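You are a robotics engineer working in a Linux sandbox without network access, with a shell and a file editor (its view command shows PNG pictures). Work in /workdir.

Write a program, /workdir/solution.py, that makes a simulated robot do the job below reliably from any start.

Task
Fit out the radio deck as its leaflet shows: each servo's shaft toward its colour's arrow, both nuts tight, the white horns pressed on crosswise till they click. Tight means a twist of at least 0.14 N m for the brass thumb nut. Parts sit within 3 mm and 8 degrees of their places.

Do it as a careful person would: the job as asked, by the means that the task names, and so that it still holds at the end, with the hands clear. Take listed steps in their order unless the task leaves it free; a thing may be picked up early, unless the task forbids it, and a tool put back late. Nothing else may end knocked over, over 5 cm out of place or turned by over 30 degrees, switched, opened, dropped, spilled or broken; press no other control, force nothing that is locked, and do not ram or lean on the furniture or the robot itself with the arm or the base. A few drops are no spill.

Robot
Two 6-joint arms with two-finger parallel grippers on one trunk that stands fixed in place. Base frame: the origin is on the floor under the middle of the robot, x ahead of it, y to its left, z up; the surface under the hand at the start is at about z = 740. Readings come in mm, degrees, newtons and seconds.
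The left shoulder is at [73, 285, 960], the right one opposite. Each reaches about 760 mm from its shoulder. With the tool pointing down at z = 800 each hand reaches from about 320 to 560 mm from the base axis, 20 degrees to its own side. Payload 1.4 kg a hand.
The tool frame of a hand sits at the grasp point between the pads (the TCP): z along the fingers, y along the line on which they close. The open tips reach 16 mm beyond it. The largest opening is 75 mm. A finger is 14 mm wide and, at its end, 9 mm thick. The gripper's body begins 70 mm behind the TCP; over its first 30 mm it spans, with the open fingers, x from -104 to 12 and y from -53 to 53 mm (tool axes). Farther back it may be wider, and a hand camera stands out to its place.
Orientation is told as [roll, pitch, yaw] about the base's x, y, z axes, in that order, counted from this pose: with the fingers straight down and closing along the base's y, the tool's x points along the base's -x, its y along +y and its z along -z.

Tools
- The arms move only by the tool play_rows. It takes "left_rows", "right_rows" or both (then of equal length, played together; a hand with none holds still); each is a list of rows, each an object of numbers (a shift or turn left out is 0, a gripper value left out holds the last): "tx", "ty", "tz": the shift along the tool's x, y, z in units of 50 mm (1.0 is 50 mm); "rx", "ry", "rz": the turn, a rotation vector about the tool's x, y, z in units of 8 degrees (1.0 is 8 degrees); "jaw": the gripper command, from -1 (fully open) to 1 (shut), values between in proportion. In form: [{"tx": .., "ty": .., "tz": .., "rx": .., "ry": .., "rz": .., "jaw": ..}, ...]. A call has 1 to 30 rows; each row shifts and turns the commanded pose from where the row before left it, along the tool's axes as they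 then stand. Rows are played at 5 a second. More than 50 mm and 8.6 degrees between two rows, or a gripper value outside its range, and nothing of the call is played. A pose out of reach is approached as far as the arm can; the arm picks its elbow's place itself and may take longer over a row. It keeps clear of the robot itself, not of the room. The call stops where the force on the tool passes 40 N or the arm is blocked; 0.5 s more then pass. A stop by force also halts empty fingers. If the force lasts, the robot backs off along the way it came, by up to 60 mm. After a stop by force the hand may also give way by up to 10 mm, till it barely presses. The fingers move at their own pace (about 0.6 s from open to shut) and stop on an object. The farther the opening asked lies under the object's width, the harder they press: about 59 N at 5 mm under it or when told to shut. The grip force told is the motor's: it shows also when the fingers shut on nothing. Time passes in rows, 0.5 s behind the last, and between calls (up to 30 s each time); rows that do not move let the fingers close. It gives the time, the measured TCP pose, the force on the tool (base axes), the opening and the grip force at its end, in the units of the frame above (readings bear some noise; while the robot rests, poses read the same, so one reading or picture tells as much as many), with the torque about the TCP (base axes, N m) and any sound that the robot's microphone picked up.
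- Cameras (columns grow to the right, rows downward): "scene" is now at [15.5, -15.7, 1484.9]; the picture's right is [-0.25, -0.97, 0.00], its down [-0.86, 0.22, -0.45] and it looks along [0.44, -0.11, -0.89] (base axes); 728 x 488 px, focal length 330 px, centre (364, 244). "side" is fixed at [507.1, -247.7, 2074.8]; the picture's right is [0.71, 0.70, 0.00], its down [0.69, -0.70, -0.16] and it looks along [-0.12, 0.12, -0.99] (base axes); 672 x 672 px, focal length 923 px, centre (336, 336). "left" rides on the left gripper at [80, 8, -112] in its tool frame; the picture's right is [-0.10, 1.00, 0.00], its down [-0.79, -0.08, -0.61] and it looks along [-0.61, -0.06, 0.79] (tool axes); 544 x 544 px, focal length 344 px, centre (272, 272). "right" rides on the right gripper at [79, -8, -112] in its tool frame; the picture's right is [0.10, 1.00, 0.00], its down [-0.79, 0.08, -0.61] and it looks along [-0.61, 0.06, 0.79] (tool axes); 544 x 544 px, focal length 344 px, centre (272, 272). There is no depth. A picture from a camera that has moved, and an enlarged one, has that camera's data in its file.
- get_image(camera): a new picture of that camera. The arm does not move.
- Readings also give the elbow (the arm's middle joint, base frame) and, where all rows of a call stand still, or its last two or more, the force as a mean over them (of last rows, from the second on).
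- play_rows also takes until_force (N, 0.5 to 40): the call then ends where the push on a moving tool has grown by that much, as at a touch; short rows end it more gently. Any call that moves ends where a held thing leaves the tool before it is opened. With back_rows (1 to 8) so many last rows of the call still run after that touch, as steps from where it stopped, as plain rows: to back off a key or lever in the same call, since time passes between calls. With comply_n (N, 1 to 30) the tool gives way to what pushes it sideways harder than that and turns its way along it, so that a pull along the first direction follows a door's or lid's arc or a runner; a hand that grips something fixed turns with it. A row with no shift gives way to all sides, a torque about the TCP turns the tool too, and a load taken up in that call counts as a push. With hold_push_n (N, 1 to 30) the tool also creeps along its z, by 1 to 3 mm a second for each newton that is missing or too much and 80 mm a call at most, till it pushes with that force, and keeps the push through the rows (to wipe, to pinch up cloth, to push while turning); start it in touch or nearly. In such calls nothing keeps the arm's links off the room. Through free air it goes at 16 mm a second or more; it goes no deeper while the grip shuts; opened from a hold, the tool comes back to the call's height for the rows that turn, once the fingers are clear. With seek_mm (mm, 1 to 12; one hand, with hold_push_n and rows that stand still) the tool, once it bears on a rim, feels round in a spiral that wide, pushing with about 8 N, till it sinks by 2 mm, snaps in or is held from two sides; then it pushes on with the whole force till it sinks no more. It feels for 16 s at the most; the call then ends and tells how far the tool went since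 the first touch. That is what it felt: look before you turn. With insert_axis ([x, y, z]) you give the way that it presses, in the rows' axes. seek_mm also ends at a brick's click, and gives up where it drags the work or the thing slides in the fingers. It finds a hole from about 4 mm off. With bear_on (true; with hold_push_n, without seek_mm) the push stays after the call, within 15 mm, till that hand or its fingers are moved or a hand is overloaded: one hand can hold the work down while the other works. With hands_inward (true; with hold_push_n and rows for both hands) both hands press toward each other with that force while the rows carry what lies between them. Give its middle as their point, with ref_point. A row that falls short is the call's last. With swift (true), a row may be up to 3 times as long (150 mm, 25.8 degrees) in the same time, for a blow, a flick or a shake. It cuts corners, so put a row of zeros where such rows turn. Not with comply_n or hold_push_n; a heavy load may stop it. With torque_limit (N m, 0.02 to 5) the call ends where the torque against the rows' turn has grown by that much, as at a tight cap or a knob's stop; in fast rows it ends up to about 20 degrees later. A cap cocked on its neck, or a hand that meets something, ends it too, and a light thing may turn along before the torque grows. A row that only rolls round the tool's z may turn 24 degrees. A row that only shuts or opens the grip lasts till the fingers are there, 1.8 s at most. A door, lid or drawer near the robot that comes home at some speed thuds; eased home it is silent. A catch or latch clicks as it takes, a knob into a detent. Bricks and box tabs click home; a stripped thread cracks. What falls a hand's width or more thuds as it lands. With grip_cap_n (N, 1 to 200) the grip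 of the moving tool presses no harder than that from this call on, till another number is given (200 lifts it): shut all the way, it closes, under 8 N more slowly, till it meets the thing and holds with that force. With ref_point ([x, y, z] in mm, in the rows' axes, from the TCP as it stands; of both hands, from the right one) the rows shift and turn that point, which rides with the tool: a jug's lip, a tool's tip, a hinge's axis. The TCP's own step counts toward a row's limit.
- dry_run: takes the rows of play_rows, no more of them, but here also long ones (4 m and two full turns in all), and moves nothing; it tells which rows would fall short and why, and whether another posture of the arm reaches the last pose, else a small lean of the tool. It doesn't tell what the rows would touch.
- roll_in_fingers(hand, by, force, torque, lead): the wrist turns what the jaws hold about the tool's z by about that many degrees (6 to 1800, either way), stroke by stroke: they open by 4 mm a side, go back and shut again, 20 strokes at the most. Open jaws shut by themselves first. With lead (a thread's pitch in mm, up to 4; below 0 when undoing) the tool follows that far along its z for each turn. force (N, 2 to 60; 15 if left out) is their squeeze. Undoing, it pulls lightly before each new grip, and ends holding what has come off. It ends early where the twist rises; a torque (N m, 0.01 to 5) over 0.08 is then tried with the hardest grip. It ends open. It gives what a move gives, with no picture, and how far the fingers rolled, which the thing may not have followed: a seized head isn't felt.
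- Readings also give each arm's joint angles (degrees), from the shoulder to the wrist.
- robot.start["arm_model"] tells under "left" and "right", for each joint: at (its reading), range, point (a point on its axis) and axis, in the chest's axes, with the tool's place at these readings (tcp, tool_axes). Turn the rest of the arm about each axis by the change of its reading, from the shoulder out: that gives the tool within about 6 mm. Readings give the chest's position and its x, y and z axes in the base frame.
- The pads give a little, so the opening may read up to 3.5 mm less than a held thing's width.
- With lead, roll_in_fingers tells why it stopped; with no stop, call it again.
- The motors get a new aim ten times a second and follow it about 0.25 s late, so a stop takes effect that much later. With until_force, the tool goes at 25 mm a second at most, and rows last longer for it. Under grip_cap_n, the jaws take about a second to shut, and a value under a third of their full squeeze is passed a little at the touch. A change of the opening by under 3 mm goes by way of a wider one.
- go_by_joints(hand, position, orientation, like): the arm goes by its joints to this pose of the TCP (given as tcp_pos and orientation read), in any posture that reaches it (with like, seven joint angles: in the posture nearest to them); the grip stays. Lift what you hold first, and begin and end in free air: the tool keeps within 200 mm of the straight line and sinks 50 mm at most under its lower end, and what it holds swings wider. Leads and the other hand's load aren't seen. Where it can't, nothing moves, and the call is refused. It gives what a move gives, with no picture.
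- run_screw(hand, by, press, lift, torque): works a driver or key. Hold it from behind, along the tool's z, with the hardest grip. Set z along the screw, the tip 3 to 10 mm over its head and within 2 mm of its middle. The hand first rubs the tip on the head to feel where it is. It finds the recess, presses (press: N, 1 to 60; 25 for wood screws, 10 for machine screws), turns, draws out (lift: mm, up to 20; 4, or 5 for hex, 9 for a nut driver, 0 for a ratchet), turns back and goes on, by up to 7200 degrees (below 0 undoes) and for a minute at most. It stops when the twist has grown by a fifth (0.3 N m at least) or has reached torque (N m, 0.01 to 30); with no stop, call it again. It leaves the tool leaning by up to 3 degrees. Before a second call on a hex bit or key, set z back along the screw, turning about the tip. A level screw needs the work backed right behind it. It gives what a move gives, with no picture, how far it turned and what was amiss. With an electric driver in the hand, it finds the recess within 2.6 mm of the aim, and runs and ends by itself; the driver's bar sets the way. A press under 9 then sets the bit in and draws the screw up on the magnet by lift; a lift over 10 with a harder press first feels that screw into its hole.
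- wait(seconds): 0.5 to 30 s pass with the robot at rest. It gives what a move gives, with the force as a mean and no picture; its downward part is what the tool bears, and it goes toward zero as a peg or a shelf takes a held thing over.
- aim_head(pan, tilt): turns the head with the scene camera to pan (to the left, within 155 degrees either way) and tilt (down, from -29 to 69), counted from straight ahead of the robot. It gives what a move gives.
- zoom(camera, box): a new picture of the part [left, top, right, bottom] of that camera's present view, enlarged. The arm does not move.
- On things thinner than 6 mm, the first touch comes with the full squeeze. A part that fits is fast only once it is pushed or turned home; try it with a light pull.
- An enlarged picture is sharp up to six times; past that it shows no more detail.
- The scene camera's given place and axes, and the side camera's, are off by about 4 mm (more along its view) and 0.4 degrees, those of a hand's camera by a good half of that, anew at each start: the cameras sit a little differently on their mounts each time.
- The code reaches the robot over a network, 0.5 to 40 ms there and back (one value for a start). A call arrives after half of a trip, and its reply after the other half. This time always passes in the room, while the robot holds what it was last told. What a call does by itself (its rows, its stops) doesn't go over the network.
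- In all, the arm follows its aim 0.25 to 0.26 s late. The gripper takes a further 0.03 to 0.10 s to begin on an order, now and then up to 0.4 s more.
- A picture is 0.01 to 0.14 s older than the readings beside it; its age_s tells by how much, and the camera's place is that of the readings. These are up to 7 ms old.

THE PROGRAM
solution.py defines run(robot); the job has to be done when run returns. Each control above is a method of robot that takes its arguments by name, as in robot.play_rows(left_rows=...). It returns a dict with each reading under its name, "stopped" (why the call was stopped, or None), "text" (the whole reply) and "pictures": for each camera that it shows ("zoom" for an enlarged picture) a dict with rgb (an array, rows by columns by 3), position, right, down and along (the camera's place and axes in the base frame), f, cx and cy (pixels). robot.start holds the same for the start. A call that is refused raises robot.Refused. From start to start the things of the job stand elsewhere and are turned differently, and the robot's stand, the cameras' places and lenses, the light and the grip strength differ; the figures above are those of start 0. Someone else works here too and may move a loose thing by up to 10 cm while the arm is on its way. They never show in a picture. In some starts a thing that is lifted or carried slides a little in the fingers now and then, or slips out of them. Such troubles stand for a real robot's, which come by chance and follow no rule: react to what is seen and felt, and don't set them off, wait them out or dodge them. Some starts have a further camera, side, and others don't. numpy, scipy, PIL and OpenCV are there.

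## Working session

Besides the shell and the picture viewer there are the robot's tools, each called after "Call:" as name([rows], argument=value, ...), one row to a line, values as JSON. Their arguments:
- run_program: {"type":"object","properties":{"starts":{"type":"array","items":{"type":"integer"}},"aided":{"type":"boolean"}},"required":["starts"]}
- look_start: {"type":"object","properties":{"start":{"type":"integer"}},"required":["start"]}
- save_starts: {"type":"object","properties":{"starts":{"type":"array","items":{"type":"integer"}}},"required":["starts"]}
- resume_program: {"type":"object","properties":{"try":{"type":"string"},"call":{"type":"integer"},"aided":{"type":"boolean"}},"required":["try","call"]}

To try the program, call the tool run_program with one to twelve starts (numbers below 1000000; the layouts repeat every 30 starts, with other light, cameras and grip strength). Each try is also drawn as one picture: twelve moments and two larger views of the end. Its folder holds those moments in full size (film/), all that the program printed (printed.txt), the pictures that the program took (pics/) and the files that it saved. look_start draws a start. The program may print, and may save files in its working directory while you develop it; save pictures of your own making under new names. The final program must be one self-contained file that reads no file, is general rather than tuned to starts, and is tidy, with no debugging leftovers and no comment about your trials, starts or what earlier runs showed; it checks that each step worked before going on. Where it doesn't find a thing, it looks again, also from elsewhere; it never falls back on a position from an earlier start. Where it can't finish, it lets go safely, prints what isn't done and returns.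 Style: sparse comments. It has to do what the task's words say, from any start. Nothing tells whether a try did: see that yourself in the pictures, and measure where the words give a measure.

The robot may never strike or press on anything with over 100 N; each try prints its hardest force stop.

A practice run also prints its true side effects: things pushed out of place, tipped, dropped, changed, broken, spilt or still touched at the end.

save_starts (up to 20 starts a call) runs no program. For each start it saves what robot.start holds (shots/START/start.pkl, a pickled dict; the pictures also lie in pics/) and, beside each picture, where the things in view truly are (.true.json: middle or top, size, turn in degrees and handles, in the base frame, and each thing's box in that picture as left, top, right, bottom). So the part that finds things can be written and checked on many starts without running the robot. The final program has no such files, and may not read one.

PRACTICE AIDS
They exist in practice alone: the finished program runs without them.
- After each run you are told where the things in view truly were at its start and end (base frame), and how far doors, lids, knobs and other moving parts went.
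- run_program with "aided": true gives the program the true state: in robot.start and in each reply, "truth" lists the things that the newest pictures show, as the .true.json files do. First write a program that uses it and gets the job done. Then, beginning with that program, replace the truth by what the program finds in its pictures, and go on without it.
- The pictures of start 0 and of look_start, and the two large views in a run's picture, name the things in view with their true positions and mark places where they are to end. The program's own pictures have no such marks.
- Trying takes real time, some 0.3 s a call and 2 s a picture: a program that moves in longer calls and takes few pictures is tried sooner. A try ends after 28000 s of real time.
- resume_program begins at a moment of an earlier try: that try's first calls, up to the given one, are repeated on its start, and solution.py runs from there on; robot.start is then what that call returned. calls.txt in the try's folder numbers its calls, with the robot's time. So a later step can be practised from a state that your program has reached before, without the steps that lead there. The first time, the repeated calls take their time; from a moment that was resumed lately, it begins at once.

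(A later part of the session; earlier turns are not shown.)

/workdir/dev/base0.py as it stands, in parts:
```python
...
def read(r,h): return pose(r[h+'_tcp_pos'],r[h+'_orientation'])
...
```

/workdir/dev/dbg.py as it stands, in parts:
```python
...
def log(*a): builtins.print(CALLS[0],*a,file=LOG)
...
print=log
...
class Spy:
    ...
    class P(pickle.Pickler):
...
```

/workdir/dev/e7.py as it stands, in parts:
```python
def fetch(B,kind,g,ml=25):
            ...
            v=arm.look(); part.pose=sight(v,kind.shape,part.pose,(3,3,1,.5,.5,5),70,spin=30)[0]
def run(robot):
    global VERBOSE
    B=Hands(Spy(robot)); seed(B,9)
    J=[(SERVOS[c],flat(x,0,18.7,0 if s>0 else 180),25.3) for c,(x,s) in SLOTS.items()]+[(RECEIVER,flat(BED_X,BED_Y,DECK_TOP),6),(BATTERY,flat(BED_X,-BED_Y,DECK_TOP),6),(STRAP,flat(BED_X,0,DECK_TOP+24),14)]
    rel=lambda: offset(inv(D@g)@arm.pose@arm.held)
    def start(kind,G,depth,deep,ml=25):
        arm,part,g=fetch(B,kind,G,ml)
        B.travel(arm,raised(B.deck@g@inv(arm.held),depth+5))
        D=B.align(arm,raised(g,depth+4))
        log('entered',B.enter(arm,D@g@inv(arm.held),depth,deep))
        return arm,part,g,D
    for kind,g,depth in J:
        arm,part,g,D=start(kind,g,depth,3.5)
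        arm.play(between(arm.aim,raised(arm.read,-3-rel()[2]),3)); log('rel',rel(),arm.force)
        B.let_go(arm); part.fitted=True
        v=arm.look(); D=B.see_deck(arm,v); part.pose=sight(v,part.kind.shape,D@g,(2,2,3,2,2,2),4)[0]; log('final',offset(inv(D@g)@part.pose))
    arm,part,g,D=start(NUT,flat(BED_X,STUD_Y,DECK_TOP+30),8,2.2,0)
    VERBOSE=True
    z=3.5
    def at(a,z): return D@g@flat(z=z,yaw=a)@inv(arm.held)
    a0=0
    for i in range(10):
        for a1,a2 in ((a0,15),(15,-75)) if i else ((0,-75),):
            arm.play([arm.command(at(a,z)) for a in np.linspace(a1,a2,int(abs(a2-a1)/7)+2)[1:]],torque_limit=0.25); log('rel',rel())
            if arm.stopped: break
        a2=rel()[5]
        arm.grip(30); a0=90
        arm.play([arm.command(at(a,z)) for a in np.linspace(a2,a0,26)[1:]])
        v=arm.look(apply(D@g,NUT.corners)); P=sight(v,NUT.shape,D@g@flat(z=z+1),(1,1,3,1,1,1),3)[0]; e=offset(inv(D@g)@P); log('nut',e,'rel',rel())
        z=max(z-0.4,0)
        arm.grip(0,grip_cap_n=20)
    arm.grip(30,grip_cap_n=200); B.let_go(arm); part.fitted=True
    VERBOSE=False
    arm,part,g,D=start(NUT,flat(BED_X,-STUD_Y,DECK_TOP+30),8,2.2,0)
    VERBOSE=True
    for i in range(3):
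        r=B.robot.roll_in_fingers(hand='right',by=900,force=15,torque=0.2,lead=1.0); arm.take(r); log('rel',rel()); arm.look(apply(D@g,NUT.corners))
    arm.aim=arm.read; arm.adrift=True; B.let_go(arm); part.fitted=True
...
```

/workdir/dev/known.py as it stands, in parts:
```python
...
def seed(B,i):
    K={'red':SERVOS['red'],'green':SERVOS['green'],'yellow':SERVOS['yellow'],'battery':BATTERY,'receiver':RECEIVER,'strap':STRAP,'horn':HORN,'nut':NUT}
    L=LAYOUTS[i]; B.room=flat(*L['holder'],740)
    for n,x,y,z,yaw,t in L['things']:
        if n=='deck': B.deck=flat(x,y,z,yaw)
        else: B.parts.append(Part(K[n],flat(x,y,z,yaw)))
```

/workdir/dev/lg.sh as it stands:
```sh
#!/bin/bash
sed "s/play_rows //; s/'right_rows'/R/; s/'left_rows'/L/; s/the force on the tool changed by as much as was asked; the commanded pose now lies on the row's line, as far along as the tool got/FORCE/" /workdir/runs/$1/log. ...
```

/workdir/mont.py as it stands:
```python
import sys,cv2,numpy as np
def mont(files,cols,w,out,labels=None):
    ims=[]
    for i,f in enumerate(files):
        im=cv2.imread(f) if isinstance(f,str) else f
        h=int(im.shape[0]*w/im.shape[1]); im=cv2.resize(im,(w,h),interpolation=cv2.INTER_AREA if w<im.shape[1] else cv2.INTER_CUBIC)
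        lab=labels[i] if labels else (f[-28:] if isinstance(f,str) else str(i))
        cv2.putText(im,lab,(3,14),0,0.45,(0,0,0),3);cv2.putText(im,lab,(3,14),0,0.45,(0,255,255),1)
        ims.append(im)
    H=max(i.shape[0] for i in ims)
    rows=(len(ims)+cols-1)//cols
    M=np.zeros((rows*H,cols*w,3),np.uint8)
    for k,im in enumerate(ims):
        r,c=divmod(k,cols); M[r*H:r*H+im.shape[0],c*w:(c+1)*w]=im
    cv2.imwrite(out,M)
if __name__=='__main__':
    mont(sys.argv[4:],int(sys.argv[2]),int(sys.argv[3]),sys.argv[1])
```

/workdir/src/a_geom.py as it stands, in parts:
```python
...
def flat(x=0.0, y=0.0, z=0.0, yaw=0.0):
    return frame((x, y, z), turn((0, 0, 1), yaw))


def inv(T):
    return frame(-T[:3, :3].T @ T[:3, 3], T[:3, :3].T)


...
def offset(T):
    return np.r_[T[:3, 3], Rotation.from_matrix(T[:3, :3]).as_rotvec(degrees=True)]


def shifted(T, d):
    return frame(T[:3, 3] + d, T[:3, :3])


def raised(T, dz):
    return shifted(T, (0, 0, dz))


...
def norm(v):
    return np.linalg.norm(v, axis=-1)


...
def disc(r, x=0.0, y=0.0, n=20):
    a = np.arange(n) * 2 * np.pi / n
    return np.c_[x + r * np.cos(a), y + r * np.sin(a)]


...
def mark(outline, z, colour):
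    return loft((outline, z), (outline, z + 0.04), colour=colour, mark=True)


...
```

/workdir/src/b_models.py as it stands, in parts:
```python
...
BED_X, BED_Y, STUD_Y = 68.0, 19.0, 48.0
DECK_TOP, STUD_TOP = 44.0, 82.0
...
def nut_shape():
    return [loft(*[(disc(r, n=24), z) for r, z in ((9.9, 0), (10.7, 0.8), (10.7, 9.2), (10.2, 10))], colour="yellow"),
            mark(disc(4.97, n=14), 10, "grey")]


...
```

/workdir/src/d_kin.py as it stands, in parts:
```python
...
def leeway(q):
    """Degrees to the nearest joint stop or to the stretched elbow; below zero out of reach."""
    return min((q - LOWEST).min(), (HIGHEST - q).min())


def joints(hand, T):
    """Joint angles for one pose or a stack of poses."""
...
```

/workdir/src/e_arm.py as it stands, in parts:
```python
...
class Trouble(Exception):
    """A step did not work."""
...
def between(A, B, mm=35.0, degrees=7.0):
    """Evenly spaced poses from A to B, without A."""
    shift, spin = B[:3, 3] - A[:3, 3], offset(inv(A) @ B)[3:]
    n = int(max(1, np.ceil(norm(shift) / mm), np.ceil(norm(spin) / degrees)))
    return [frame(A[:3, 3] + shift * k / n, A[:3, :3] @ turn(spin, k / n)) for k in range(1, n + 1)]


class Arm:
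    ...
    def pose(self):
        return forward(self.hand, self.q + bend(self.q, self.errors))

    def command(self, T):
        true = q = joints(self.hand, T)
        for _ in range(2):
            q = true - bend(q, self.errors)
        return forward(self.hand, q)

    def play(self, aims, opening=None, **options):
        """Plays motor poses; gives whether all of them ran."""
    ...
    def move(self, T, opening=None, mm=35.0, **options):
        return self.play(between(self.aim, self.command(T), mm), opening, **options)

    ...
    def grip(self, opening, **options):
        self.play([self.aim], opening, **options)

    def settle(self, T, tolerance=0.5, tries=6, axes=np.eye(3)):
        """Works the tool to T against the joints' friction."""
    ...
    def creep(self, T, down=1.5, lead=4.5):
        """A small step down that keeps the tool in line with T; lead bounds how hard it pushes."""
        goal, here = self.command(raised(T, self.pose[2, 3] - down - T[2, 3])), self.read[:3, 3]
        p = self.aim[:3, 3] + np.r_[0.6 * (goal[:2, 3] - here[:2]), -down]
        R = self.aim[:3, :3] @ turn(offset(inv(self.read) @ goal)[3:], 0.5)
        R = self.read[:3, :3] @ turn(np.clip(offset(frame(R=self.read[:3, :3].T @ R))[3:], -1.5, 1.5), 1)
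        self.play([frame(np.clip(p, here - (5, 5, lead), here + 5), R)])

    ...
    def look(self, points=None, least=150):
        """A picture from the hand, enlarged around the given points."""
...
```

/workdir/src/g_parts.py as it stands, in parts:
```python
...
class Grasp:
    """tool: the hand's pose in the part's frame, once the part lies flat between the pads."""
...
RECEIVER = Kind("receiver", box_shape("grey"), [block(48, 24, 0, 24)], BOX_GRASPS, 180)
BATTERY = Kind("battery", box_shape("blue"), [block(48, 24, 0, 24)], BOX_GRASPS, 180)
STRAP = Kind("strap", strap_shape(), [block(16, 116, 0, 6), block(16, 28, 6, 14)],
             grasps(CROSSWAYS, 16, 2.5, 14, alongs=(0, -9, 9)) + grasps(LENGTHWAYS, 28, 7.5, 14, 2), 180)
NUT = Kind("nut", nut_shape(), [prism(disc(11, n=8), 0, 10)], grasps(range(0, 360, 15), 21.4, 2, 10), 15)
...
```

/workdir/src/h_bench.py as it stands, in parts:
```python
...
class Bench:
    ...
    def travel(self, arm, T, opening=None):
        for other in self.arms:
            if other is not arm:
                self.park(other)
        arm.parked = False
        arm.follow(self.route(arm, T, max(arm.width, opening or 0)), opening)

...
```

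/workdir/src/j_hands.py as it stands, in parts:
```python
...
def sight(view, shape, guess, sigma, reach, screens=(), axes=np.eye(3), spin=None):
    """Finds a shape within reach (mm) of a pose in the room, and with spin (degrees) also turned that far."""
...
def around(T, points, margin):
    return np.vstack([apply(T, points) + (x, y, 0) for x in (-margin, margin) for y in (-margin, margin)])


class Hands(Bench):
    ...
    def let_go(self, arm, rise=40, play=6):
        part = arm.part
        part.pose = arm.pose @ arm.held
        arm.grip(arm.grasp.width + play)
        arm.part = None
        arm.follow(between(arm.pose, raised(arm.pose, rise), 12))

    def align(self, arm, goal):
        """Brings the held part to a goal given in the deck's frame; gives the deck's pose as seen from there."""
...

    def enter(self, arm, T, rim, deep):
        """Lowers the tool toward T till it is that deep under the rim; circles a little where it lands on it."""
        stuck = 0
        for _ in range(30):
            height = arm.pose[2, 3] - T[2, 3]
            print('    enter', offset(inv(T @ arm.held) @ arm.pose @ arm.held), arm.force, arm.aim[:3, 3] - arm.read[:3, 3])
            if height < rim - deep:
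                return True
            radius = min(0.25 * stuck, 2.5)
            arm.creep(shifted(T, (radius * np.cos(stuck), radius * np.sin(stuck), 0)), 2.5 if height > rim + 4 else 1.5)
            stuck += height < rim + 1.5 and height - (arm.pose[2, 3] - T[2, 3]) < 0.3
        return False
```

```bash
cd /workdir; dev/lg.sh 017_start39 300 | sed -n '/==== nut/,$p' | grep -v "sight\|^[0-9]*     {R: 1}" | sed "s/, 'torque_limit': 0.25//; s/, / /g" | awk '!/rel \[/ || /nut/' | head -75 | cut -c1-330
```

```text
185 ==== nut 0.02233649478208525 21.4 0
192   at [-0.9 -0.3 -0.5  0.1  0.1  0.1]
195   held 20.7 [ 0.3 -0.5 -1.4 -0.1 -0.1  0.2]
197   miss [ 2.2  0.2  4.5 -0.3 -0.6 -0.2]
199   miss [ 1.6  0.4 -0.1 -0.9 -0.9 -0.2]
203   miss [ 0.1 -0.4 -0.7 -0.2 -0.2  0.1]
203     enter [ 0.1 -0.4 11.3 -0.2 -0.2  0.1] [-0.5 -1.1 -1.6] [-1.2  2.7  1.2]
204     enter [-0.2 -0.1 11.1 -0.1 -0.2  0.1] [-1.1 -1.2  0.2] [-1.2  2.5 -0.1]
205     enter [-1.   0.3 11.1  0.1 -0.2  0.2] [-0.5 -0.1  0.7] [-1.3  1.6 -1.6]
206     enter [-1.1  0.8  9.8  0.3 -0.1  0.2] [ 1.  -0.3 -0.8] [-1.6  0.8 -1.8]
207     enter [-0.8  0.7  9.3  0.2  0.2  0.1] [0.2 1.5 1.8] [-1.9  0.5 -2.8]
208     enter [-0.6  0.7  9.2  0.2  0.1  0.1] [0.7 0.7 2.6] [-2.1  0.1 -4.2]
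209     enter [-0.6  0.7  9.2  0.2  0.1  0.1] [0.4 0.9 2.7] [-2.3 -0.1 -4.5]
210     enter [-0.6  0.4  9.2  0.3  0.  -0.2] [-0.5 -0.2  1.7] [-2.4 -0.2 -4.5]
211     enter [-0.7  0.6  9.3  0.2  0.1 -0.2] [1.3 0.1 1.8] [-3.1 -0.5 -4.6]
212     enter [-0.8  0.4  9.3  0.3  0.  -0.1] [0.1 0.4 2.4] [-3.4 -1.5 -4.5]
213     enter [-0.4  0.5  9.3  0.3  0.1 -0.1] [1.  2.2 2.8] [-3.5 -2.3 -4.5]
214     enter [-0.4  0.2  9.2  0.1  0.4  0.2] [-1.2 -0.9  1.1] [-2.6 -2.6 -4.4]
215     enter [-0.4  0.5  9.2 -0.   0.4  0.2] [-1.2 -1.   1.8] [-2.2 -2.2 -4.5]
216     enter [-0.5  0.6  9.2 -0.2  0.3  0.2] [-1.1  0.2  2. ] [-2.7 -1.3 -4.5]
217     enter [-1.5  0.   9.2 -0.1  0.2 -0.1] [ 0.4 -0.5  2.1] [-3.3 -1.8 -4.5]
218     enter [-1.3  0.1  9.2 -0.   0.1 -0.1] [1.  0.7 3.4] [-4.4 -3.2 -4.5]
219     enter [-0.7  0.3  9.2  0.1  0.1 -0.2] [0.6 1.2 4.4] [-4.6 -4.5 -4.5]
220     enter [ 0.   0.4  9.2 -0.   0.1 -0.3] [ 0.8 -0.1  3.1] [-3.7 -4.4 -4.5]
221     enter [ 0.   0.4  9.1 -0.   0.1 -0.2] [-0.7 -1.   2.1] [-2.6 -3.7 -4.4]
222     enter [ 0.8 -1.   7.4 -0.4 -0.2 -0.1] [-0.3 -0.6 -0.3] [-1.7 -1.2 -2.8]
223     enter [-0.1 -1.   5.7 -0.7 -0.2 -0. ] [-1.1 -0.8  1.6] [-0.9  0.1 -2.7]
223 entered True
224     {R: 11} [243.6 -103.8 839.1] [-0.8 -1.1 -22.7] F [1.7 1.6 1.0] T [-0.15 0.22 0.06] w 20.6 58.3
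226     {R: 25} [247.4 -101.8 837.6] [0.8 -2.0 141.7] F [0.5 1.1 -0.5] T [0.01 -0.04 -0.03] w 29.3 0.2
227 nut [-1.  -0.2  6.2 -0.1  0.  -0.1] rel [ 1.7  2.4  4.1 -0.2 -0.5 89.9]
228     {R: 1 'grip_cap_n': 20} [246.8 -103.0 837.4] [0.8 -2.0 141.5] F [-1.8 -1.3 -0.2] T [-0.03 -0.05 0.01] w 20.3 17.0
229     {R: 11} [244.2 -105.4 837.9] [0.1 -0.7 67.7] F [0.2 0.2 0.1] T [0.0 0.17 0.07] w 20.4 16.3
230     {R: 13} [240.7 -102.9 836.9] [-1.2 -0.5 -22.2] F [-0.8 0.8 -0.7] T [0.2 -0.04 0.06] w 20.4 16.4
232     {R: 25} [247.3 -101.1 837.3] [0.7 -1.8 141.5] F [-1.0 -0.7 0.8] T [-0.02 0.01 0.0] w 30.6 0.1
233 nut [-1.3  0.   5.7  0.4  0.1 -0.1] rel [ 1.   2.6  3.8 -0.1 -0.8 89.7]
234     {R: 1 'grip_cap_n': 20} [246.9 -102.4 837.1] [0.7 -1.8 141.7] F [-0.4 0.2 -0.1] T [-0.04 0.02 -0.01] w 21.0 15.7
235     {R: 11} [244.6 -105.6 837.6] [0.2 -0.7 67.3] F [1.7 2.1 -0.3] T [0.05 0.06 0.05] w 21.0 15.5
236     {R: 13} [241.1 -102.7 836.3] [-0.9 -0.5 -22.4] F [0.6 0.4 -0.1] T [0.01 0.05 0.04] w 21.0 16.1
238     {R: 25} [247.6 -102.2 836.4] [0.7 -2.0 141.5] F [1.5 0.6 0.6] T [-0.07 0.03 -0.06] w 30.5 0.2
239 nut [-0.8  0.   5.1  0.1  0.1  0. ] rel [ 2.1  2.5  2.9 -0.1 -0.6 89.7]
240     {R: 1 'grip_cap_n': 20} [246.7 -102.3 836.3] [0.8 -1.8 141.8] F [-1.1 -1.1 0.2] T [-0.06 0.02 -0.05] w 20.5 15.5
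241     {R: 11} [244.4 -105.5 836.8] [0.4 -0.6 67.6] F [-3.1 -3.2 -0.3] T [0.06 -0.02 0.09] w 20.5 16.6
242     {R: 13} [241.1 -102.8 836.1] [-1.0 -0.7 -22.1] F [3.0 3.2 -0.1] T [-0.01 0.12 0.07] w 20.5 16.5
244     {R: 25} [247.8 -101.5 836.4] [0.7 -1.8 141.4] F [0.6 1.9 0.6] T [-0.05 0.0 -0.02] w 30.4 0.0
245 nut [-0.7  0.   4.9  0.1  0.1 -0. ] rel [ 1.6  2.9  2.9 -0.1 -0.8 89.6]
246     {R: 1 'grip_cap_n': 20} [246.9 -101.9 835.8] [0.8 -1.8 141.8] F [-0.7 -0.5 0.2] T [0.02 0.0 -0.07] w 21.0 16.4
247     {R: 11} [243.9 -105.1 836.4] [0.7 -0.5 67.7] F [1.2 -0.3 0.2] T [-0.05 -0.01 0.03] w 21.0 15.9
248     {R: 13} [241.1 -102.7 835.6] [-1.2 -0.6 -22.0] F [0.9 1.4 -0.4] T [0.11 0.02 0.03] w 21.0 16.1
250     {R: 25} [247.5 -101.7 836.0] [0.8 -1.9 141.6] F [2.4 1.4 -1.6] T [0.04 -0.05 -0.05] w 30.2 0.2
251 nut [-1.  -0.4  4.7  0.  -0.  -0.1] rel [ 1.7  2.5  2.5 -0.2 -0.6 89.8]
252     {R: 1 'grip_cap_n': 20} [246.4 -102.3 835.6] [0.9 -1.8 141.8] F [-2.2 -3.5 -1.3] T [0.06 0.02 0.05] w 20.5 17.3
253     {R: 11} [244.3 -105.5 836.3] [0.5 -0.6 67.3] F [0.6 0.6 -0.4] T [0.03 0.06 0.03] w 20.2 16.6
254     {R: 13} [240.7 -102.8 835.2] [-0.8 -0.4 -22.3] F [0.8 1.6 0.3] T [-0.03 0.09 0.0] w 20.2 17.0
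256     {R: 25} [247.7 -101.7 835.6] [0.7 -2.1 141.8] F [0.4 1.8 0.2] T [0.0 -0.02 -0.05] w 30.3 0.0
257 nut [-0.7 -0.1  4.3  0.  -0.1 -0.1] rel [ 1.7  2.7  2.1 -0.1 -0.5 90. ]
258     {R: 1 'grip_cap_n': 20} [246.9 -102.3 834.9] [0.6 -1.9 141.8] F [-0.3 -1.6 0.4] T [-0.01 0.01 0.02] w 21.0 16.0
259     {R: 11} [244.4 -105.6 835.3] [0.5 -0.6 67.4] F [-0.5 -0.6 -0.8] T [0.0 -0.02 0.07] w 21.0 15.8
260     {R: 13} [241.0 -102.4 834.3] [-1.2 -0.4 -22.3] F [0.8 0.7 0.9] T [0.14 0.01 0.05] w 21.0 16.0
262     {R: 25} [247.7 -101.4 834.5] [0.9 -1.9 141.5] F [0.4 0.8 -0.5] T [-0.03 -0.01 -0.02] w 30.1 0.1
263 nut [-1.3 -0.3  3.8  0.1  0.   0. ] rel [ 1.5  2.8  1.  -0.3 -0.6 89.7]
264     {R: 1 'grip_cap_n': 20} [247.2 -102.3 834.9] [0.8 -1.9 142.2] F [-0.4 -0.9 -0.6] T [-0.06 0.1 0.02] w 20.8 17.5
265     {R: 11} [244.3 -106.0 835.3] [0.4 -0.7 67.8] F [-1.4 -1.0 0.2] T [-0.03 0.16 0.06] w 20.2 16.4
266     {R: 13} [240.5 -102.8 834.2] [-1.1 -0.5 -22.3] F [-3.4 -0.4 0.3] T [-0.01 0.03 0.09] w 20.2 16.9
268     {R: 25} [247.3 -101.5 834.8] [0.8 -1.9 141.9] F [0.8 0.0 0.5] T [0.05 -0.03 -0.02] w 30.6 0.2
269 nut [-0.9 -0.5  3.5  0.4 -0.   0.1] rel [ 1.4  2.4  1.3 -0.2 -0.6 90.1]
270     {R: 1 'grip_cap_n': 20} [247.1 -103.0 834.6] [0.9 -2.1 141.7] F [-0.9 -1.9 -0.5] T [0.0 -0.06 -0.02] w 21.2 17.4
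271     {R: 11} [244.1 -105.5 834.8] [0.5 -0.9 67.6] F [-2.2 0.1 -0.8] T [0.0 0.12 0.06] w 21.2 17.5
272     {R: 13} [240.8 -102.6 834.2] [-1.0 -0.3 -22.1] F [-2.4 -1.7 1.0] T [0.18 -0.02 0.07] w 21.2 17.1
274     {R: 25} [247.0 -100.7 834.1] [0.9 -1.8 141.8] F [0.5 1.3 0.4] T [0.03 -0.01 -0.02] w 29.9 0.0
275 nut [-1.4 -0.5  3.   0.2 -0.1 -0. ] rel [ 0.6  2.4  0.6 -0.4 -0.7 90. ]
276     {R: 1 'grip_cap_n': 20} [246.6 -101.8 834.7] [0.8 -1.8 141.7] F [3.0 2.4 0.1] T [-0.01 0.09 0.11] w 20.9 17.2
277     {R: 11} [244.5 -105.0 834.6] [0.6 -0.7 67.3] F [-1.6 -1.5 0.1] T [-0.03 0.01 0.08] w 20.5 15.9
278     {R: 13} [241.3 -102.7 833.9] [-1.0 -0.8 -22.3] F [1.0 -0.3 -0.2] T [0.15 -0.01 0.06] w 20.5 15.8
280     {R: 25} [247.8 -101.0 833.2] [0.9 -1.9 141.4] F [1.4 1.1 -0.5] T [-0.02 0.06 -0.04] w 30.5 0.0
```

```bash
cd /workdir; f(){ dev/lg.sh $1 600 | grep -v "sight" | sed "s/, 'torque_limit': 0.25//; s/, / /g" | sed -n "$2" | cut -c1-480; }; f 017_start39 '/^28[5-9] ==== nut/,$p' | awk '/==== horn/{n++} n<2' | awk '!/enter \[/ || NR%3==0'
```

```text
285 ==== nut 0.014505998950815505 21.4 0
294   at [-0.1 -0.1 -0.   0.   0.  -0. ]
297   held 19.9 [ 0.6  0.4 -0.8  0.1 -0.2 -0.1]
299   miss [ 2.3 -0.3  5.  -0.2  0.6  0.2]
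303   miss [-0.2 -1.9 -1.5 -0.8  0.4 -0.4]
306   miss [-0.2 -0.1  0.9 -0.3  0.5 -0.1]
308     enter [ 0.6  0.7  9.2  0.1 -0.1  0.1] [ 1.   0.5 -0.3] [-1.4  0.6  0.7]
311     enter [-0.4  0.1  6.7 -0.  -0.1  0.1] [ 0.3 -0.1  0.4] [-0.   0.8 -1.3]
313 entered True
314     roll_in_fingers {'hand': 'right' 'by': 900 'force': 15 'torque': 0.2 'lead': 1.0} [346.5 -115.6 835.7] [1.3 1.2 -90.1] F [1.3 -0.8 0.6] T [0.0 0.03 0.01] w 74.7 0.1 fingers rolled: 102.0 strokes: 4
314 rel [  11.4    1.     3.6    4.7    2.3 -127.2]
316     roll_in_fingers {'hand': 'right' 'by': 900 'force': 15 'torque': 0.2 'lead': 1.0} [336.6 -123.8 837.4] [-1.6 0.5 -92.4] F [1.2 -0.2 0.3] T [-0.03 0.03 -0.01] w 74.7 0.0 stopped: the force on the tool changed by as much as was asked; the commanded pose is now the measured one fingers rolled: 0.0 strokes: 0
316 rel [   0.1   -6.4    5.1    1.4    3.4 -129.6]
318     roll_in_fingers {'hand': 'right' 'by': 900 'force': 15 'torque': 0.2 'lead': 1.0} [345.6 -119.7 833.7] [0.6 1.5 -92.7] F [1.6 0.0 0.1] T [0.02 -0.05 -0.01] w 74.4 0.0 fingers rolled: 121.0 strokes: 3
318 rel [  10.    -3.     1.6    4.3    3.  -129.8]
320     {R: 1} [335.9 -121.0 831.6] [-1.4 1.0 -92.5] F [-0.8 -0.3 -0.5] T [-0.02 -0.01 -0.03] w 27.9 0.0
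321     {R: 4} [327.6 -123.4 867.0] [-3.8 -0.1 -92.3] F [-0.1 0.2 -1.0] T [0.01 -0.03 0.0] w 27.9 0.0
321 ==== horn 1.306849116368629 36 0
330   at [-0.1  0.8  0.3 -0.2 -0.1  0. ]
333   held 34.6 [-0.   1.1  0.7 -0.5 -0.2  0.3]
335   miss [ 0.   2.7  5.6  0.1 -0.1 -0.2]
339   miss [-0.3  0.4 -0.5  0.3 -0.   0.1]
340     enter [-0.8  0.3 10.2  0.1  0.3  0.1] [0.  1.2 1.2] [-2.3 -0.4 -3.7]
343     enter [-0.6 -0.5  6.4 -0.1 -0.1  0.2] [-1.  -0.3  0.6] [-1.1 -0.9 -3.4]
345 entered True
346     {R: 2} [269.1 -163.6 817.4] [-0.3 0.5 -8.4] F [1.3 0.7 2.5] T [-0.01 0.05 -0.01] w 34.6 57.9
346 rel [-0.4  0.2  1.7  0.   0.1 -0.2]
347     {R: 2} [269.0 -164.3 816.3] [-0.3 0.4 -8.4] F [0.4 0.2 4.0] T [-0.03 0.07 0.0] w 34.6 58.3 heard: snap
347 rel [ 0.3  0.3  0.7  0.1  0.1 -0.2]
348     {R: 2} [268.9 -163.9 816.1] [-0.3 0.4 -8.3] F [0.1 0.0 6.5] T [0.02 0.06 -0.01] w 34.6 57.7
348 rel [-0.1  0.1  0.5  0.1  0.1 -0.1]
349     {R: 2} [269.0 -163.9 815.9] [-0.3 0.4 -8.3] F [-0.2 -1.5 9.7] T [0.06 0.05 -0.03] w 34.6 58.1
349 rel [-0.1  0.2  0.3  0.1  0.1 -0.1]
350     {R: 2} [268.9 -163.9 815.8] [-0.2 0.5 -8.3] F [-0.2 -1.0 10.4] T [-0.01 0.05 0.02] w 34.6 58.2
350 rel [-0.1  0.1  0.2  0.   0.1 -0.1]
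351     {R: 1} [270.2 -164.5 808.6] [-0.2 0.0 -8.2] F [-0.1 -0.2 2.2] T [-0.02 0.05 0.01] w 42.4 0.1
352     {R: 4} [269.5 -165.2 848.5] [-0.4 0.3 -8.2] F [0.5 -0.4 -1.0] T [0.03 -0.02 0.0] w 42.4 0.0
353 final [-0.1 -0.   1.1 -1.8  0.6  0.1]
```

```bash
cd /workdir; dev/lg.sh 017_start9 600 | grep -v "sight" | sed -n '/==== nut/,$p' | grep "====\|miss\|entered\|nut \[\|roll\|final\|held\|click\|TROUBLE" | sed "s/, / /g" | cut -c1-480;  grep -c "enter \[" runs/017_start*/log.txt; for s in 9 39; do awk '/====/{printf "\n%s %s:",$3,$4} /enter \[/{printf "."}' runs/017_start$s/log.txt; done
```

```text
170 ==== nut 0.4152185643519683 21.4 0
181   held 20.2 [ 0.1 -0.1  0.8 -0.2 -0.   0. ]
183   miss [0.7 1.4 4.7 1.  0.6 0.1]
213 entered False
217 nut [-3.   0.3  5.1  0.7  0.8  0.1] rel [-0.5  3.2  4.3  0.2  0.  93.3]
223 nut [ 0.7  0.1  0.3 -0.  -0.3  0. ] rel [ 0.1  4.2  4.2 -0.   0.1 93.1]
229 nut [ 1.   0.2  1.1 -0.  -0.2  0. ] rel [ 0.1  4.1  3.6  0.  -0.1 93.1]
235 nut [ 1.2  0.3  0.8 -0.2 -0.3  0. ] rel [-0.7  5.3  3.5  0.3 -0.  93.3]
241 nut [ 1.3  0.1  0.2 -0.1 -0.3 -0. ] rel [ 0.4  5.2  2.4  0.  -0.1 93.4]
247 nut [ 1.4  0.3  0.6 -0.2 -0.5 -0. ] rel [-0.1  5.5  2.3 -0.1 -0.1 93.3]
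253 nut [ 1.6  0.4  0.6 -0.5 -0.  -0. ] rel [-0.5  5.4  2.1  0.1 -0.1 93.4]
259 nut [ 0.7  0.2 -1.2 -0.1  0.3 -0.1] rel [-0.1  6.4  2.3 -0.2  0.1 93.6]
265 nut [ 1.2  0.7  0.3 -0.5  0.  -0. ] rel [ 0.1  6.2  1.5  0.1 -0.2 93.3]
271 nut [ 0.   1.6 -0.7 -0.6  0.6 -0.1] rel [-0.4  6.6  1.3  0.1  0.  93.3]
275 ==== nut 0.3193390663868725 21.4 0
286   held 20.5 [ 0.2  0.1 -0.7  0.  -0.1  0.2]
288   miss [ 0.5  0.   5.6  0.1  0.4 -0.1]
299 entered True
300     roll_in_fingers {'hand': 'right' 'by': 900 'force': 15 'torque': 0.2 'lead': 1.0} [344.7 -116.2 836.8] [1.8 -0.5 -77.6] F [1.7 -0.6 0.7] T [0.0 0.0 0.05] w 74.5 0.0 fingers rolled: 196.0 strokes: 3
302     roll_in_fingers {'hand': 'right' 'by': 900 'force': 15 'torque': 0.2 'lead': 1.0} [337.0 -120.5 830.4] [-0.2 -1.1 -61.4] F [0.5 0.3 -0.2] T [0.0 0.01 -0.01] w 74.8 0.0 fingers rolled: 64.0 strokes: 2
304     roll_in_fingers {'hand': 'right' 'by': 900 'force': 15 'torque': 0.2 'lead': 1.0} [337.6 -121.3 824.9] [0.3 -1.9 -74.0] F [0.8 0.0 0.4] T [-0.03 0.01 0.03] w 74.8 0.2 fingers rolled: 40.0 strokes: 2
307 ==== horn 1.3061052204786217 36 0
318   held 34.7 [ 0.   1.1 -0.3 -0.6  0.1 -0.4]
320   miss [2.  1.4 1.6 0.1 0.1 0. ]
324   miss [-0.1  0.  -1.2 -0.1 -0.1 -0.2]
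329 entered True
337 final [ 0.8 -0.1  0.2 -2.   0.5  1.4]
337 ==== horn 1.228590921173883 36 0
347   held 34.2 [ 0.  -0.2  0.7 -0.7  0.1 -0.3]
349   miss [ 1.2  0.8  3.   0.   0.1 -0.1]
355 entered True
363 final [ 0.5  0.3  0.6 -1.4  0.3  0.8]
363 ==== horn 1.6026485826068178 36 5
374   held 34.3 [ 0.   0.4  0.7 -1.1  0.2 -0.7]
376   miss [-1.9  1.8  3.7  0.3  1.   0.4]
380   miss [ 1.5 -0.3 -1.2 -0.1 -0.2 -0.3]
385 entered True
393 final [-0.1  0.4  0.4 -1.8  0.6  1.3]
runs/017_start39/log.txt:97
runs/017_start9/log.txt:103

green servo:.........
yellow servo:......
red servo:.......
receiver 0.8819120882381022:.......
battery 2.4462732096203776:.......
strap 0.5952163989079169:......
nut 0.4152185643519683:..............................
nut 0.3193390663868725:............
horn 1.3061052204786217:......
horn 1.228590921173883:.......
horn 1.6026485826068178:......
green servo:............
yellow servo:..........
red servo:.......
receiver 0.8822964686652446:.......
battery 2.446625783300662:......
strap 0.5208277714810637:
strap 0.5208277714810637:.......
nut 0.02233649478208525:.....................
nut 0.014505998950815505:........
horn 1.306849116368629:.......
horn 1.229662016580393:......
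horn 1.8923688217902366:......
```

```bash
cd /workdir; dev/lg.sh 017_start9 200 | sed -n '/^170 ====/,/^217/p' | awk '!/enter \[/ || NR%2==0' | grep -v "{R"; python mont.py tmp/m.png 3 544 runs/017_start9/dbg/{181,183,217}.jpg runs/017_start39/dbg/{203,227,275}.jpg
```

```text
170 ==== nut 0.4152185643519683 21.4 0
172   sight nut 0.99 [-2.   1.8 -0.9 -0.2 -0.3  0.6]
174   sight nut 0.99 [-0.  -0.   0.3 -0.2 -0.2 -0.5]
178   at [-0.2  0.7  1.2  0.3  0.  -0.1]
181   sight nut 0.99 [ 0.1 -0.1  0.8 -0.2 -0.   0. ]
181   held 20.2 [ 0.1 -0.1  0.8 -0.2 -0.   0. ]
183   sight nut 0.96 [ 0.3 -0.4  0.8  0.1  0.1 -0. ]
183   sight deck 0.89 [ 1.7  0.2 -0.2  0.4 -0.4 -0.1]
183   miss [0.7 1.4 4.7 1.  0.6 0.1]
183     enter [ 0.7  1.4 16.7  1.   0.6  0.1] [-1.3 -0.3 -0.3] [-1.3  0.3 -2.6]
185     enter [ 2.   0.8 11.2  0.6 -0.5  0.1] [-0.8 -0.4  0. ] [ 0.1  3.2 -1.6]
187     enter [-2.4  0.4  8.9  0.2  0.5  0. ] [-0.3  0.2  1.3] [-2.2  0.8 -2.2]
189     enter [-2.3  0.5  8.9  0.1  0.5  0. ] [-0.8  0.   0.8] [-4.4 -0.6 -4.5]
191     enter [-2.1  0.6  8.9  0.1  0.5  0. ] [0.4 0.3 2. ] [-5.4 -1.6 -4.5]
193     enter [-1.5  1.4  8.9 -0.1  0.3 -0.4] [0.8 1.6 0.8] [-5.4 -3.1 -4.4]
195     enter [-1.3  1.   9.  -0.1  0.1 -0.2] [-0.5 -0.7  2.7] [-4.7 -2.8 -4.6]
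197     enter [-1.2  0.1  8.9 -0.1  0.1 -0.1] [0.3 0.3 1.8] [-5.  -2.3 -4.5]
199     enter [-0.9  1.   8.8 -0.1 -0.   0. ] [-1.3 -1.   1.7] [-5.3 -4.3 -4.4]
201     enter [-1.2  1.   8.8 -0.1  0.1  0. ] [-0.4  0.   1.5] [-4.6 -4.5 -4.5]
203     enter [-1.1  0.4  9.  -0.2  0.   0.2] [-0.9 -0.4  2. ] [-4.7 -2.7 -4.7]
205     enter [-1.1  0.9  8.7  0.  -0.1  0. ] [ 0.  -0.3  2.4] [-4.7 -3.5 -4.5]
207     enter [-1.1  0.9  8.7 -0.1 -0.   0. ] [ 0.6 -0.6  1.9] [-4.9 -5.  -4.5]
209     enter [-1.5  0.6  8.7  0.   0.   0.1] [1.1 0.8 1.3] [-4.6 -3.9 -4.6]
211     enter [-1.4  0.3  8.7  0.   0.   0.1] [2.3 1.5 1.5] [-5.1 -3.6 -4.5]
213 entered False
214 rel [ -2.2   1.4   8.8  -0.4   0.2 -71.3]
217   sight nut 0.49 [-3.   0.3  0.6  0.7  0.8  0.1]
```

View /workdir/tmp/m.png

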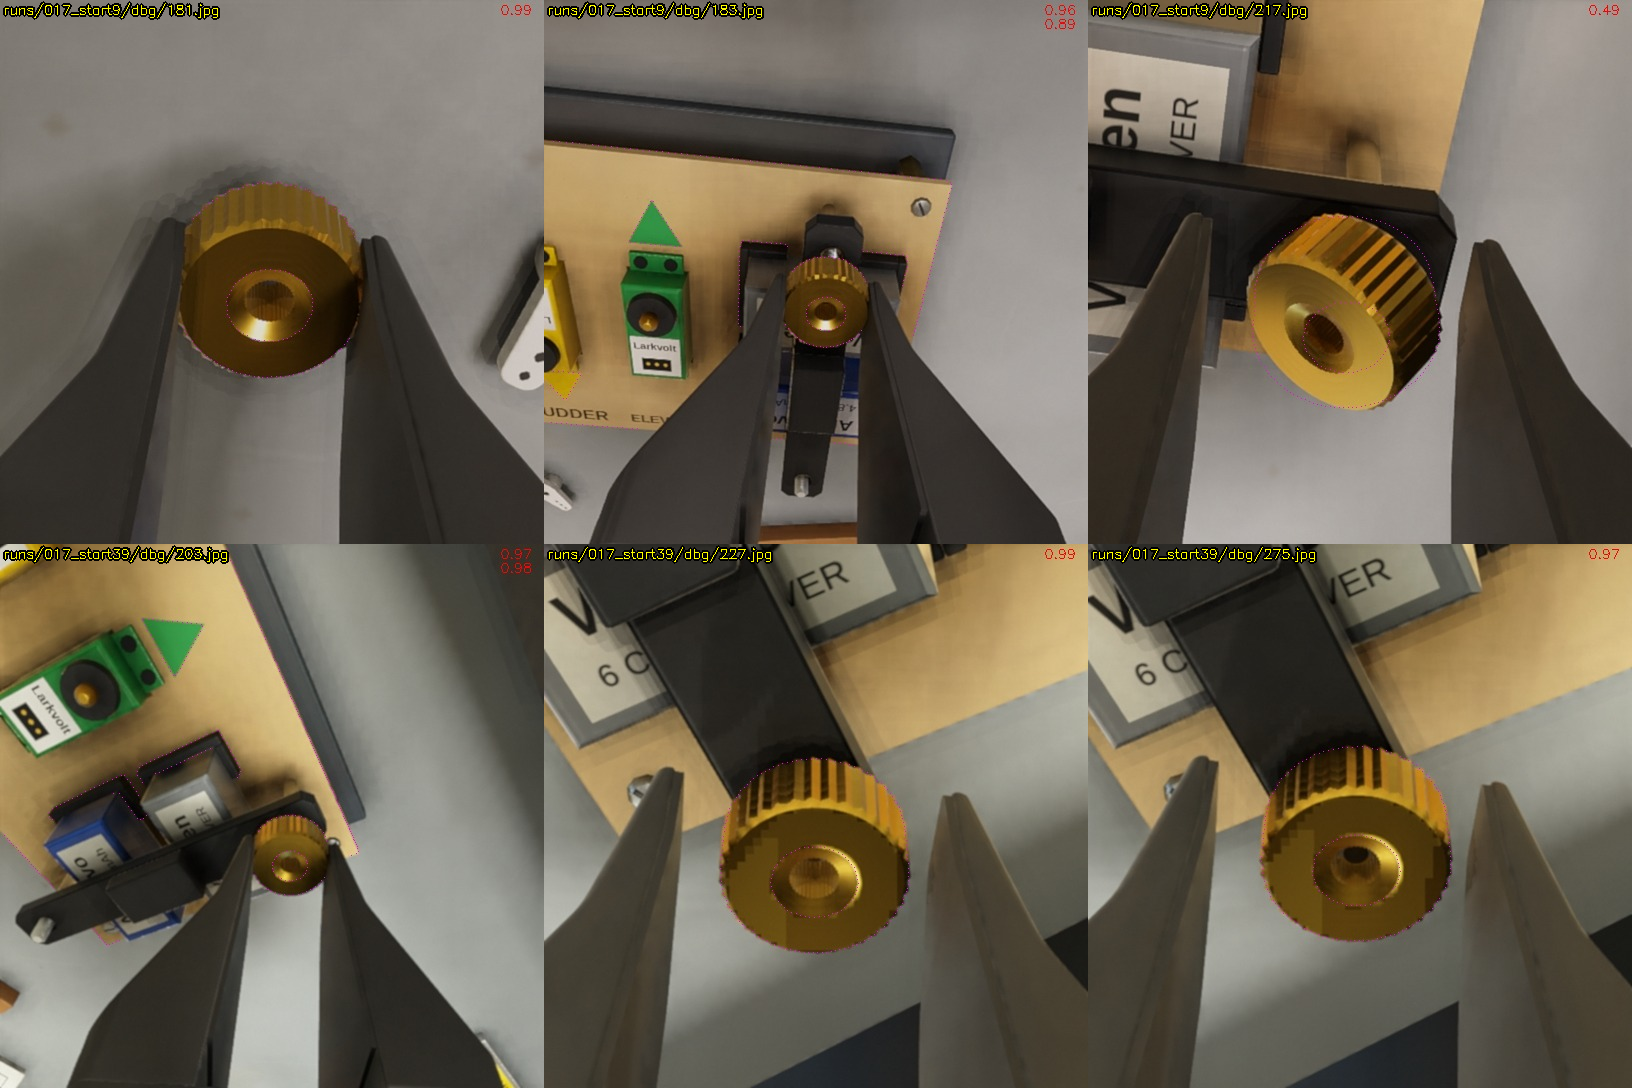

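```bash
cd /workdir
python - <<'EOF'
p='src/b_models.py'; s=open(p).read()
s=s.replace("((9.9, 0), (10.7, 0.8), (10.7, 9.2), (10.2, 10))","((10, 0), (10.8, 0.8), (10.8, 9.3), (10.3, 10.1))").replace("mark(disc(4.97, n=14), 10, ","mark(disc(5.02, n=14), 10.1, ")
open(p,'w').write(s)
p='src/e_arm.py'; s=open(p).read()
s=s.replace("np.r_[0.6 * (goal[:2, 3] - here[:2]), -down]","np.r_[0.5 * (goal[:2, 3] - here[:2]), -down]")
open(p,'w').write(s)
p='src/j_hands.py'; s=open(p).read()
s=s[:s.index("    def enter(self")]+'''    def enter(self, arm, T, rim, deep):
        """Lowers the tool toward T till it is that deep under the rim; gives False if it lands on the rim."""
        for _ in range(24):
            height, aside = arm.pose[2, 3] - T[2, 3], norm(arm.pose[:2, 3] - T[:2, 3])
            print('    enter', offset(inv(T @ arm.held) @ arm.pose @ arm.held), arm.force, arm.aim[:3, 3] - arm.read[:3, 3])
            if height < rim - deep:
                return True
            pushing = arm.read[2, 3] - arm.aim[2, 3] > 4.2
            wait = aside > 0.7 and rim + 0.8 < height < rim + 3.5
            arm.creep(T, 0.0 if wait else 1.2 if height < rim + 5 else 2.0, 5.0)
            if pushing and not wait and arm.pose[2, 3] - T[2, 3] > height - 0.2 and arm.read[2, 3] - arm.aim[2, 3] > 4.8:
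                break
        return False

    def insert(self, arm, goal, rim, deep):
        """Sets the held part into its place, trying a little to each side; gives the place as seen."""
        self.travel(arm, raised(self.deck @ goal @ inv(arm.held), rim + 6))
        for attempt in range(12):
            if attempt % 2 == 0:
                place = self.align(arm, raised(goal, rim + 4)) @ goal
            radius = 0.7 * np.sqrt(max(0, attempt - 1))
            T = shifted(place @ inv(arm.held), (radius * np.cos(2.4 * attempt), radius * np.sin(2.4 * attempt), 0))
            if self.enter(arm, T, rim, deep):
                return place
            arm.move(raised(T, rim + 5), mm=4)
        raise Trouble(f"the {arm.part.kind.name} does not go in")
'''
s=s.replace('''        part.pose = arm.pose @ arm.held
        arm.grip(arm.grasp.width + play)''','''        part.pose = arm.pose @ arm.held
        arm.play([raised(arm.read, -1)])
        arm.grip(arm.grasp.width + play)''')
open(p,'w').write(s)
s=open('dev/e7.py').read()
s=s[:s.index("def run(")]+'''def run(robot):
    global VERBOSE
    B=Hands(Spy(robot)); seed(B,9)
    J=[(RECEIVER,flat(BED_X,BED_Y,DECK_TOP),6),(BATTERY,flat(BED_X,-BED_Y,DECK_TOP),6),(STRAP,flat(BED_X,0,DECK_TOP+24),14)]
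    rel=lambda: offset(inv(P)@arm.pose@arm.held)
    for kind,g,depth in J:
        arm,part,g=fetch(B,kind,g); P=B.insert(arm,g,depth,3.5)
        arm.play(between(arm.aim,raised(arm.read,-3-rel()[2]),3)); log('rel',rel(),arm.force)
        B.let_go(arm); part.fitted=True
    for side,cap in ((1,20),(-1,200)):
        arm,part,g=fetch(B,NUT,flat(BED_X,side*STUD_Y,DECK_TOP+30),0); P=B.insert(arm,g,8,2.0)
        z=4
        def at(a,z): return P@flat(z=z,yaw=a)@inv(arm.held)
        A=[a for a in range(-170,180,5) if leeway(joints(arm.hand,at(a,z)))>8]; log(A[0],A[-1]); a1=0
        for i in range(14):
            ok=arm.play([arm.command(at(a,z)) for a in np.linspace(a1,A[0],int(abs(A[0]-a1)/7.5)+2)[1:]],torque_limit=0.2); log('rel',rel())
            if not ok: break
            arm.grip(36); a1=A[-1]; z=max(z-0.55,0)+(i==0)
            if i==0: arm.held=inv(Grasp(0,21.6,3.5,10).tool)@flat(yaw=0) if 0 else arm.held
            arm.play([arm.command(at(a,z+1)) for a in np.linspace(A[0],a1,30)[1:]]); arm.settle(at(a1,z+1),1,2)
            v=arm.look(around(P,NUT.corners,6)); N,f,_=sight(v,NUT.shape,P@flat(z=z+1),(1,1,3,1,1,1),3); log('nut',f,offset(inv(P)@N),'rel',rel())
            arm.grip(0,grip_cap_n=cap)
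        VERBOSE=True
        r=B.robot.wait(seconds=1)
        for k in range(24):
            arm.play([arm.aim@flat(yaw=1.5)]); log('LAG',offset(inv(arm.read)@arm.aim)[5])
        arm.grip(36,grip_cap_n=200); arm.look(around(P,NUT.corners,6))
        VERBOSE=False
        arm.aim=arm.read; arm.adrift=True; B.let_go(arm,play=14); part.fitted=True
'''
open('dev/e7.py','w').write(s)
EOF
dev/mk.sh dev/dbg.py dev/known.py dev/e7.py
```

```text
(no output)
```

Call:
run_program(starts=[9,39])

```text
start 9: the program ran to its end; ended at 622 s after 396 calls; force stops 0; side effects: none; picture: runs/018_start9/film.png
truly, at the start (base frame, mm): plywood deck middle [278.0, -178.0, 781.0], turned 80.0 degrees; red servo middle [417.0, -194.0, 763.0], turned -99.0 degrees; yellow servo middle [410.0, -103.0, 763.0], turned 7.0 degrees; green servo middle [406.0, -43.0, 763.0], turned 105.0 degrees; blue radio battery middle [496.0, -390.0, 752.0], turned -53.0 degrees; grey receiver middle [347.0, -350.0, 752.0], turned 5.0 degrees; black clamp strap middle [445.0, -310.0, 747.0], turned -87.0 degrees; white servo horn middle [419.0, -275.0, 745.0], turned 25.0 degrees; white servo horn middle [412.0, -374.0, 745.0], turned -20.0 degrees; white servo horn middle [497.0, -234.0, 757.0], turned 11.0 degrees; brass thumb nut middle [410.0, -421.0, 745.0], turned -117.0 degrees; brass thumb nut middle [281.0, -402.0, 745.0], turned -43.0 degrees; red nose cone middle [300.0, 190.0, 871.0], turned -90.0 degrees; broken black propeller middle [300.0, 200.0, 843.0], turned -90.0 degrees; horn holder middle [490.0, -150.0, 748.0], turned -90.0 degrees; orange propeller middle [465.0, 180.0, 771.0], turned -90.0 degrees
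truly, at the end (base frame, mm): plywood deck middle [278.0, -178.0, 781.0], turned 80.0 degrees; red servo middle [417.0, -194.0, 763.0], turned -99.0 degrees; yellow servo middle [410.0, -103.0, 763.0], turned 7.0 degrees; green servo middle [406.0, -43.0, 763.0], turned 105.0 degrees; blue radio battery middle [309.0, -115.0, 796.0], turned -100.0 degrees; grey receiver middle [272.0, -108.0, 796.0], turned -100.0 degrees; black clamp strap middle [248.0, -56.0, 789.0], turned -6.0 degrees; white servo horn middle [419.0, -275.0, 745.0], turned 25.0 degrees; white servo horn middle [412.0, -374.0, 745.0], turned -20.0 degrees; white servo horn middle [497.0, -234.0, 757.0], turned 11.0 degrees; brass thumb nut middle [242.0, -103.0, 817.0], turned -25.0 degrees; brass thumb nut middle [337.0, -120.0, 819.0], turned -48.0 degrees; horn holder middle [490.0, -150.0, 748.0], turned -90.0 degrees; red nose cone middle [300.0, 190.0, 871.0], turned -90.0 degrees; broken black propeller middle [300.0, 200.0, 843.0], turned -90.0 degrees; radio deck leaflet middle [634.0, -220.0, 873.0], turned -90.0 degrees

start 39: the program ran to its end; ended at 615 s after 401 calls; force stops 0; side effects: none; picture: runs/018_start39/film.png
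truly, at the start (base frame, mm): plywood deck middle [278.0, -178.0, 781.0], turned 80.0 degrees; red servo middle [417.0, -194.0, 763.0], turned -99.0 degrees; yellow servo middle [410.0, -103.0, 763.0], turned 7.0 degrees; green servo middle [406.0, -42.0, 763.0], turned 105.0 degrees; blue radio battery middle [496.0, -390.0, 752.0], turned -53.0 degrees; grey receiver middle [347.0, -350.0, 752.0], turned 5.0 degrees; black clamp strap middle [445.0, -310.0, 747.0], turned -87.0 degrees; white servo horn middle [420.0, -275.0, 745.0], turned 25.0 degrees; white servo horn middle [412.0, -374.0, 745.0], turned -20.0 degrees; white servo horn middle [497.0, -234.0, 757.0], turned 11.0 degrees; brass thumb nut middle [410.0, -421.0, 745.0], turned -117.0 degrees; brass thumb nut middle [281.0, -402.0, 745.0], turned -43.0 degrees; red nose cone middle [300.0, 190.0, 871.0], turned -90.0 degrees; broken black propeller middle [300.0, 200.0, 843.0], turned -90.0 degrees; orange propeller middle [465.0, 180.0, 771.0], turned -90.0 degrees; propeller holder middle [465.0, 180.0, 759.0], turned -90.0 degrees
truly, at the end (base frame, mm): plywood deck middle [278.0, -178.0, 781.0], turned 80.0 degrees; red servo middle [417.0, -194.0, 763.0], turned -99.0 degrees; yellow servo middle [410.0, -103.0, 763.0], turned 7.0 degrees; green servo middle [406.0, -42.0, 763.0], turned 105.0 degrees; blue radio battery middle [309.0, -115.0, 796.0], turned -100.0 degrees; grey receiver middle [272.0, -107.0, 796.0], turned -100.0 degrees; black clamp strap middle [247.0, -56.0, 789.0], turned -5.0 degrees; white servo horn middle [420.0, -275.0, 745.0], turned 25.0 degrees; white servo horn middle [412.0, -374.0, 745.0], turned -20.0 degrees; white servo horn middle [497.0, -234.0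, 757.0], turned 11.0 degrees; brass thumb nut middle [243.0, -103.0, 817.0], turned -43.0 degrees; brass thumb nut middle [337.0, -120.0, 819.0], turned -14.0 degrees; horn holder middle [490.0, -150.0, 748.0], turned -90.0 degrees; red nose cone middle [300.0, 190.0, 871.0], turned -90.0 degrees; broken black propeller middle [300.0, 200.0, 843.0], turned -90.0 degrees; radio deck leaflet middle [634.0, -220.0, 873.0], turned -90.0 degrees
```

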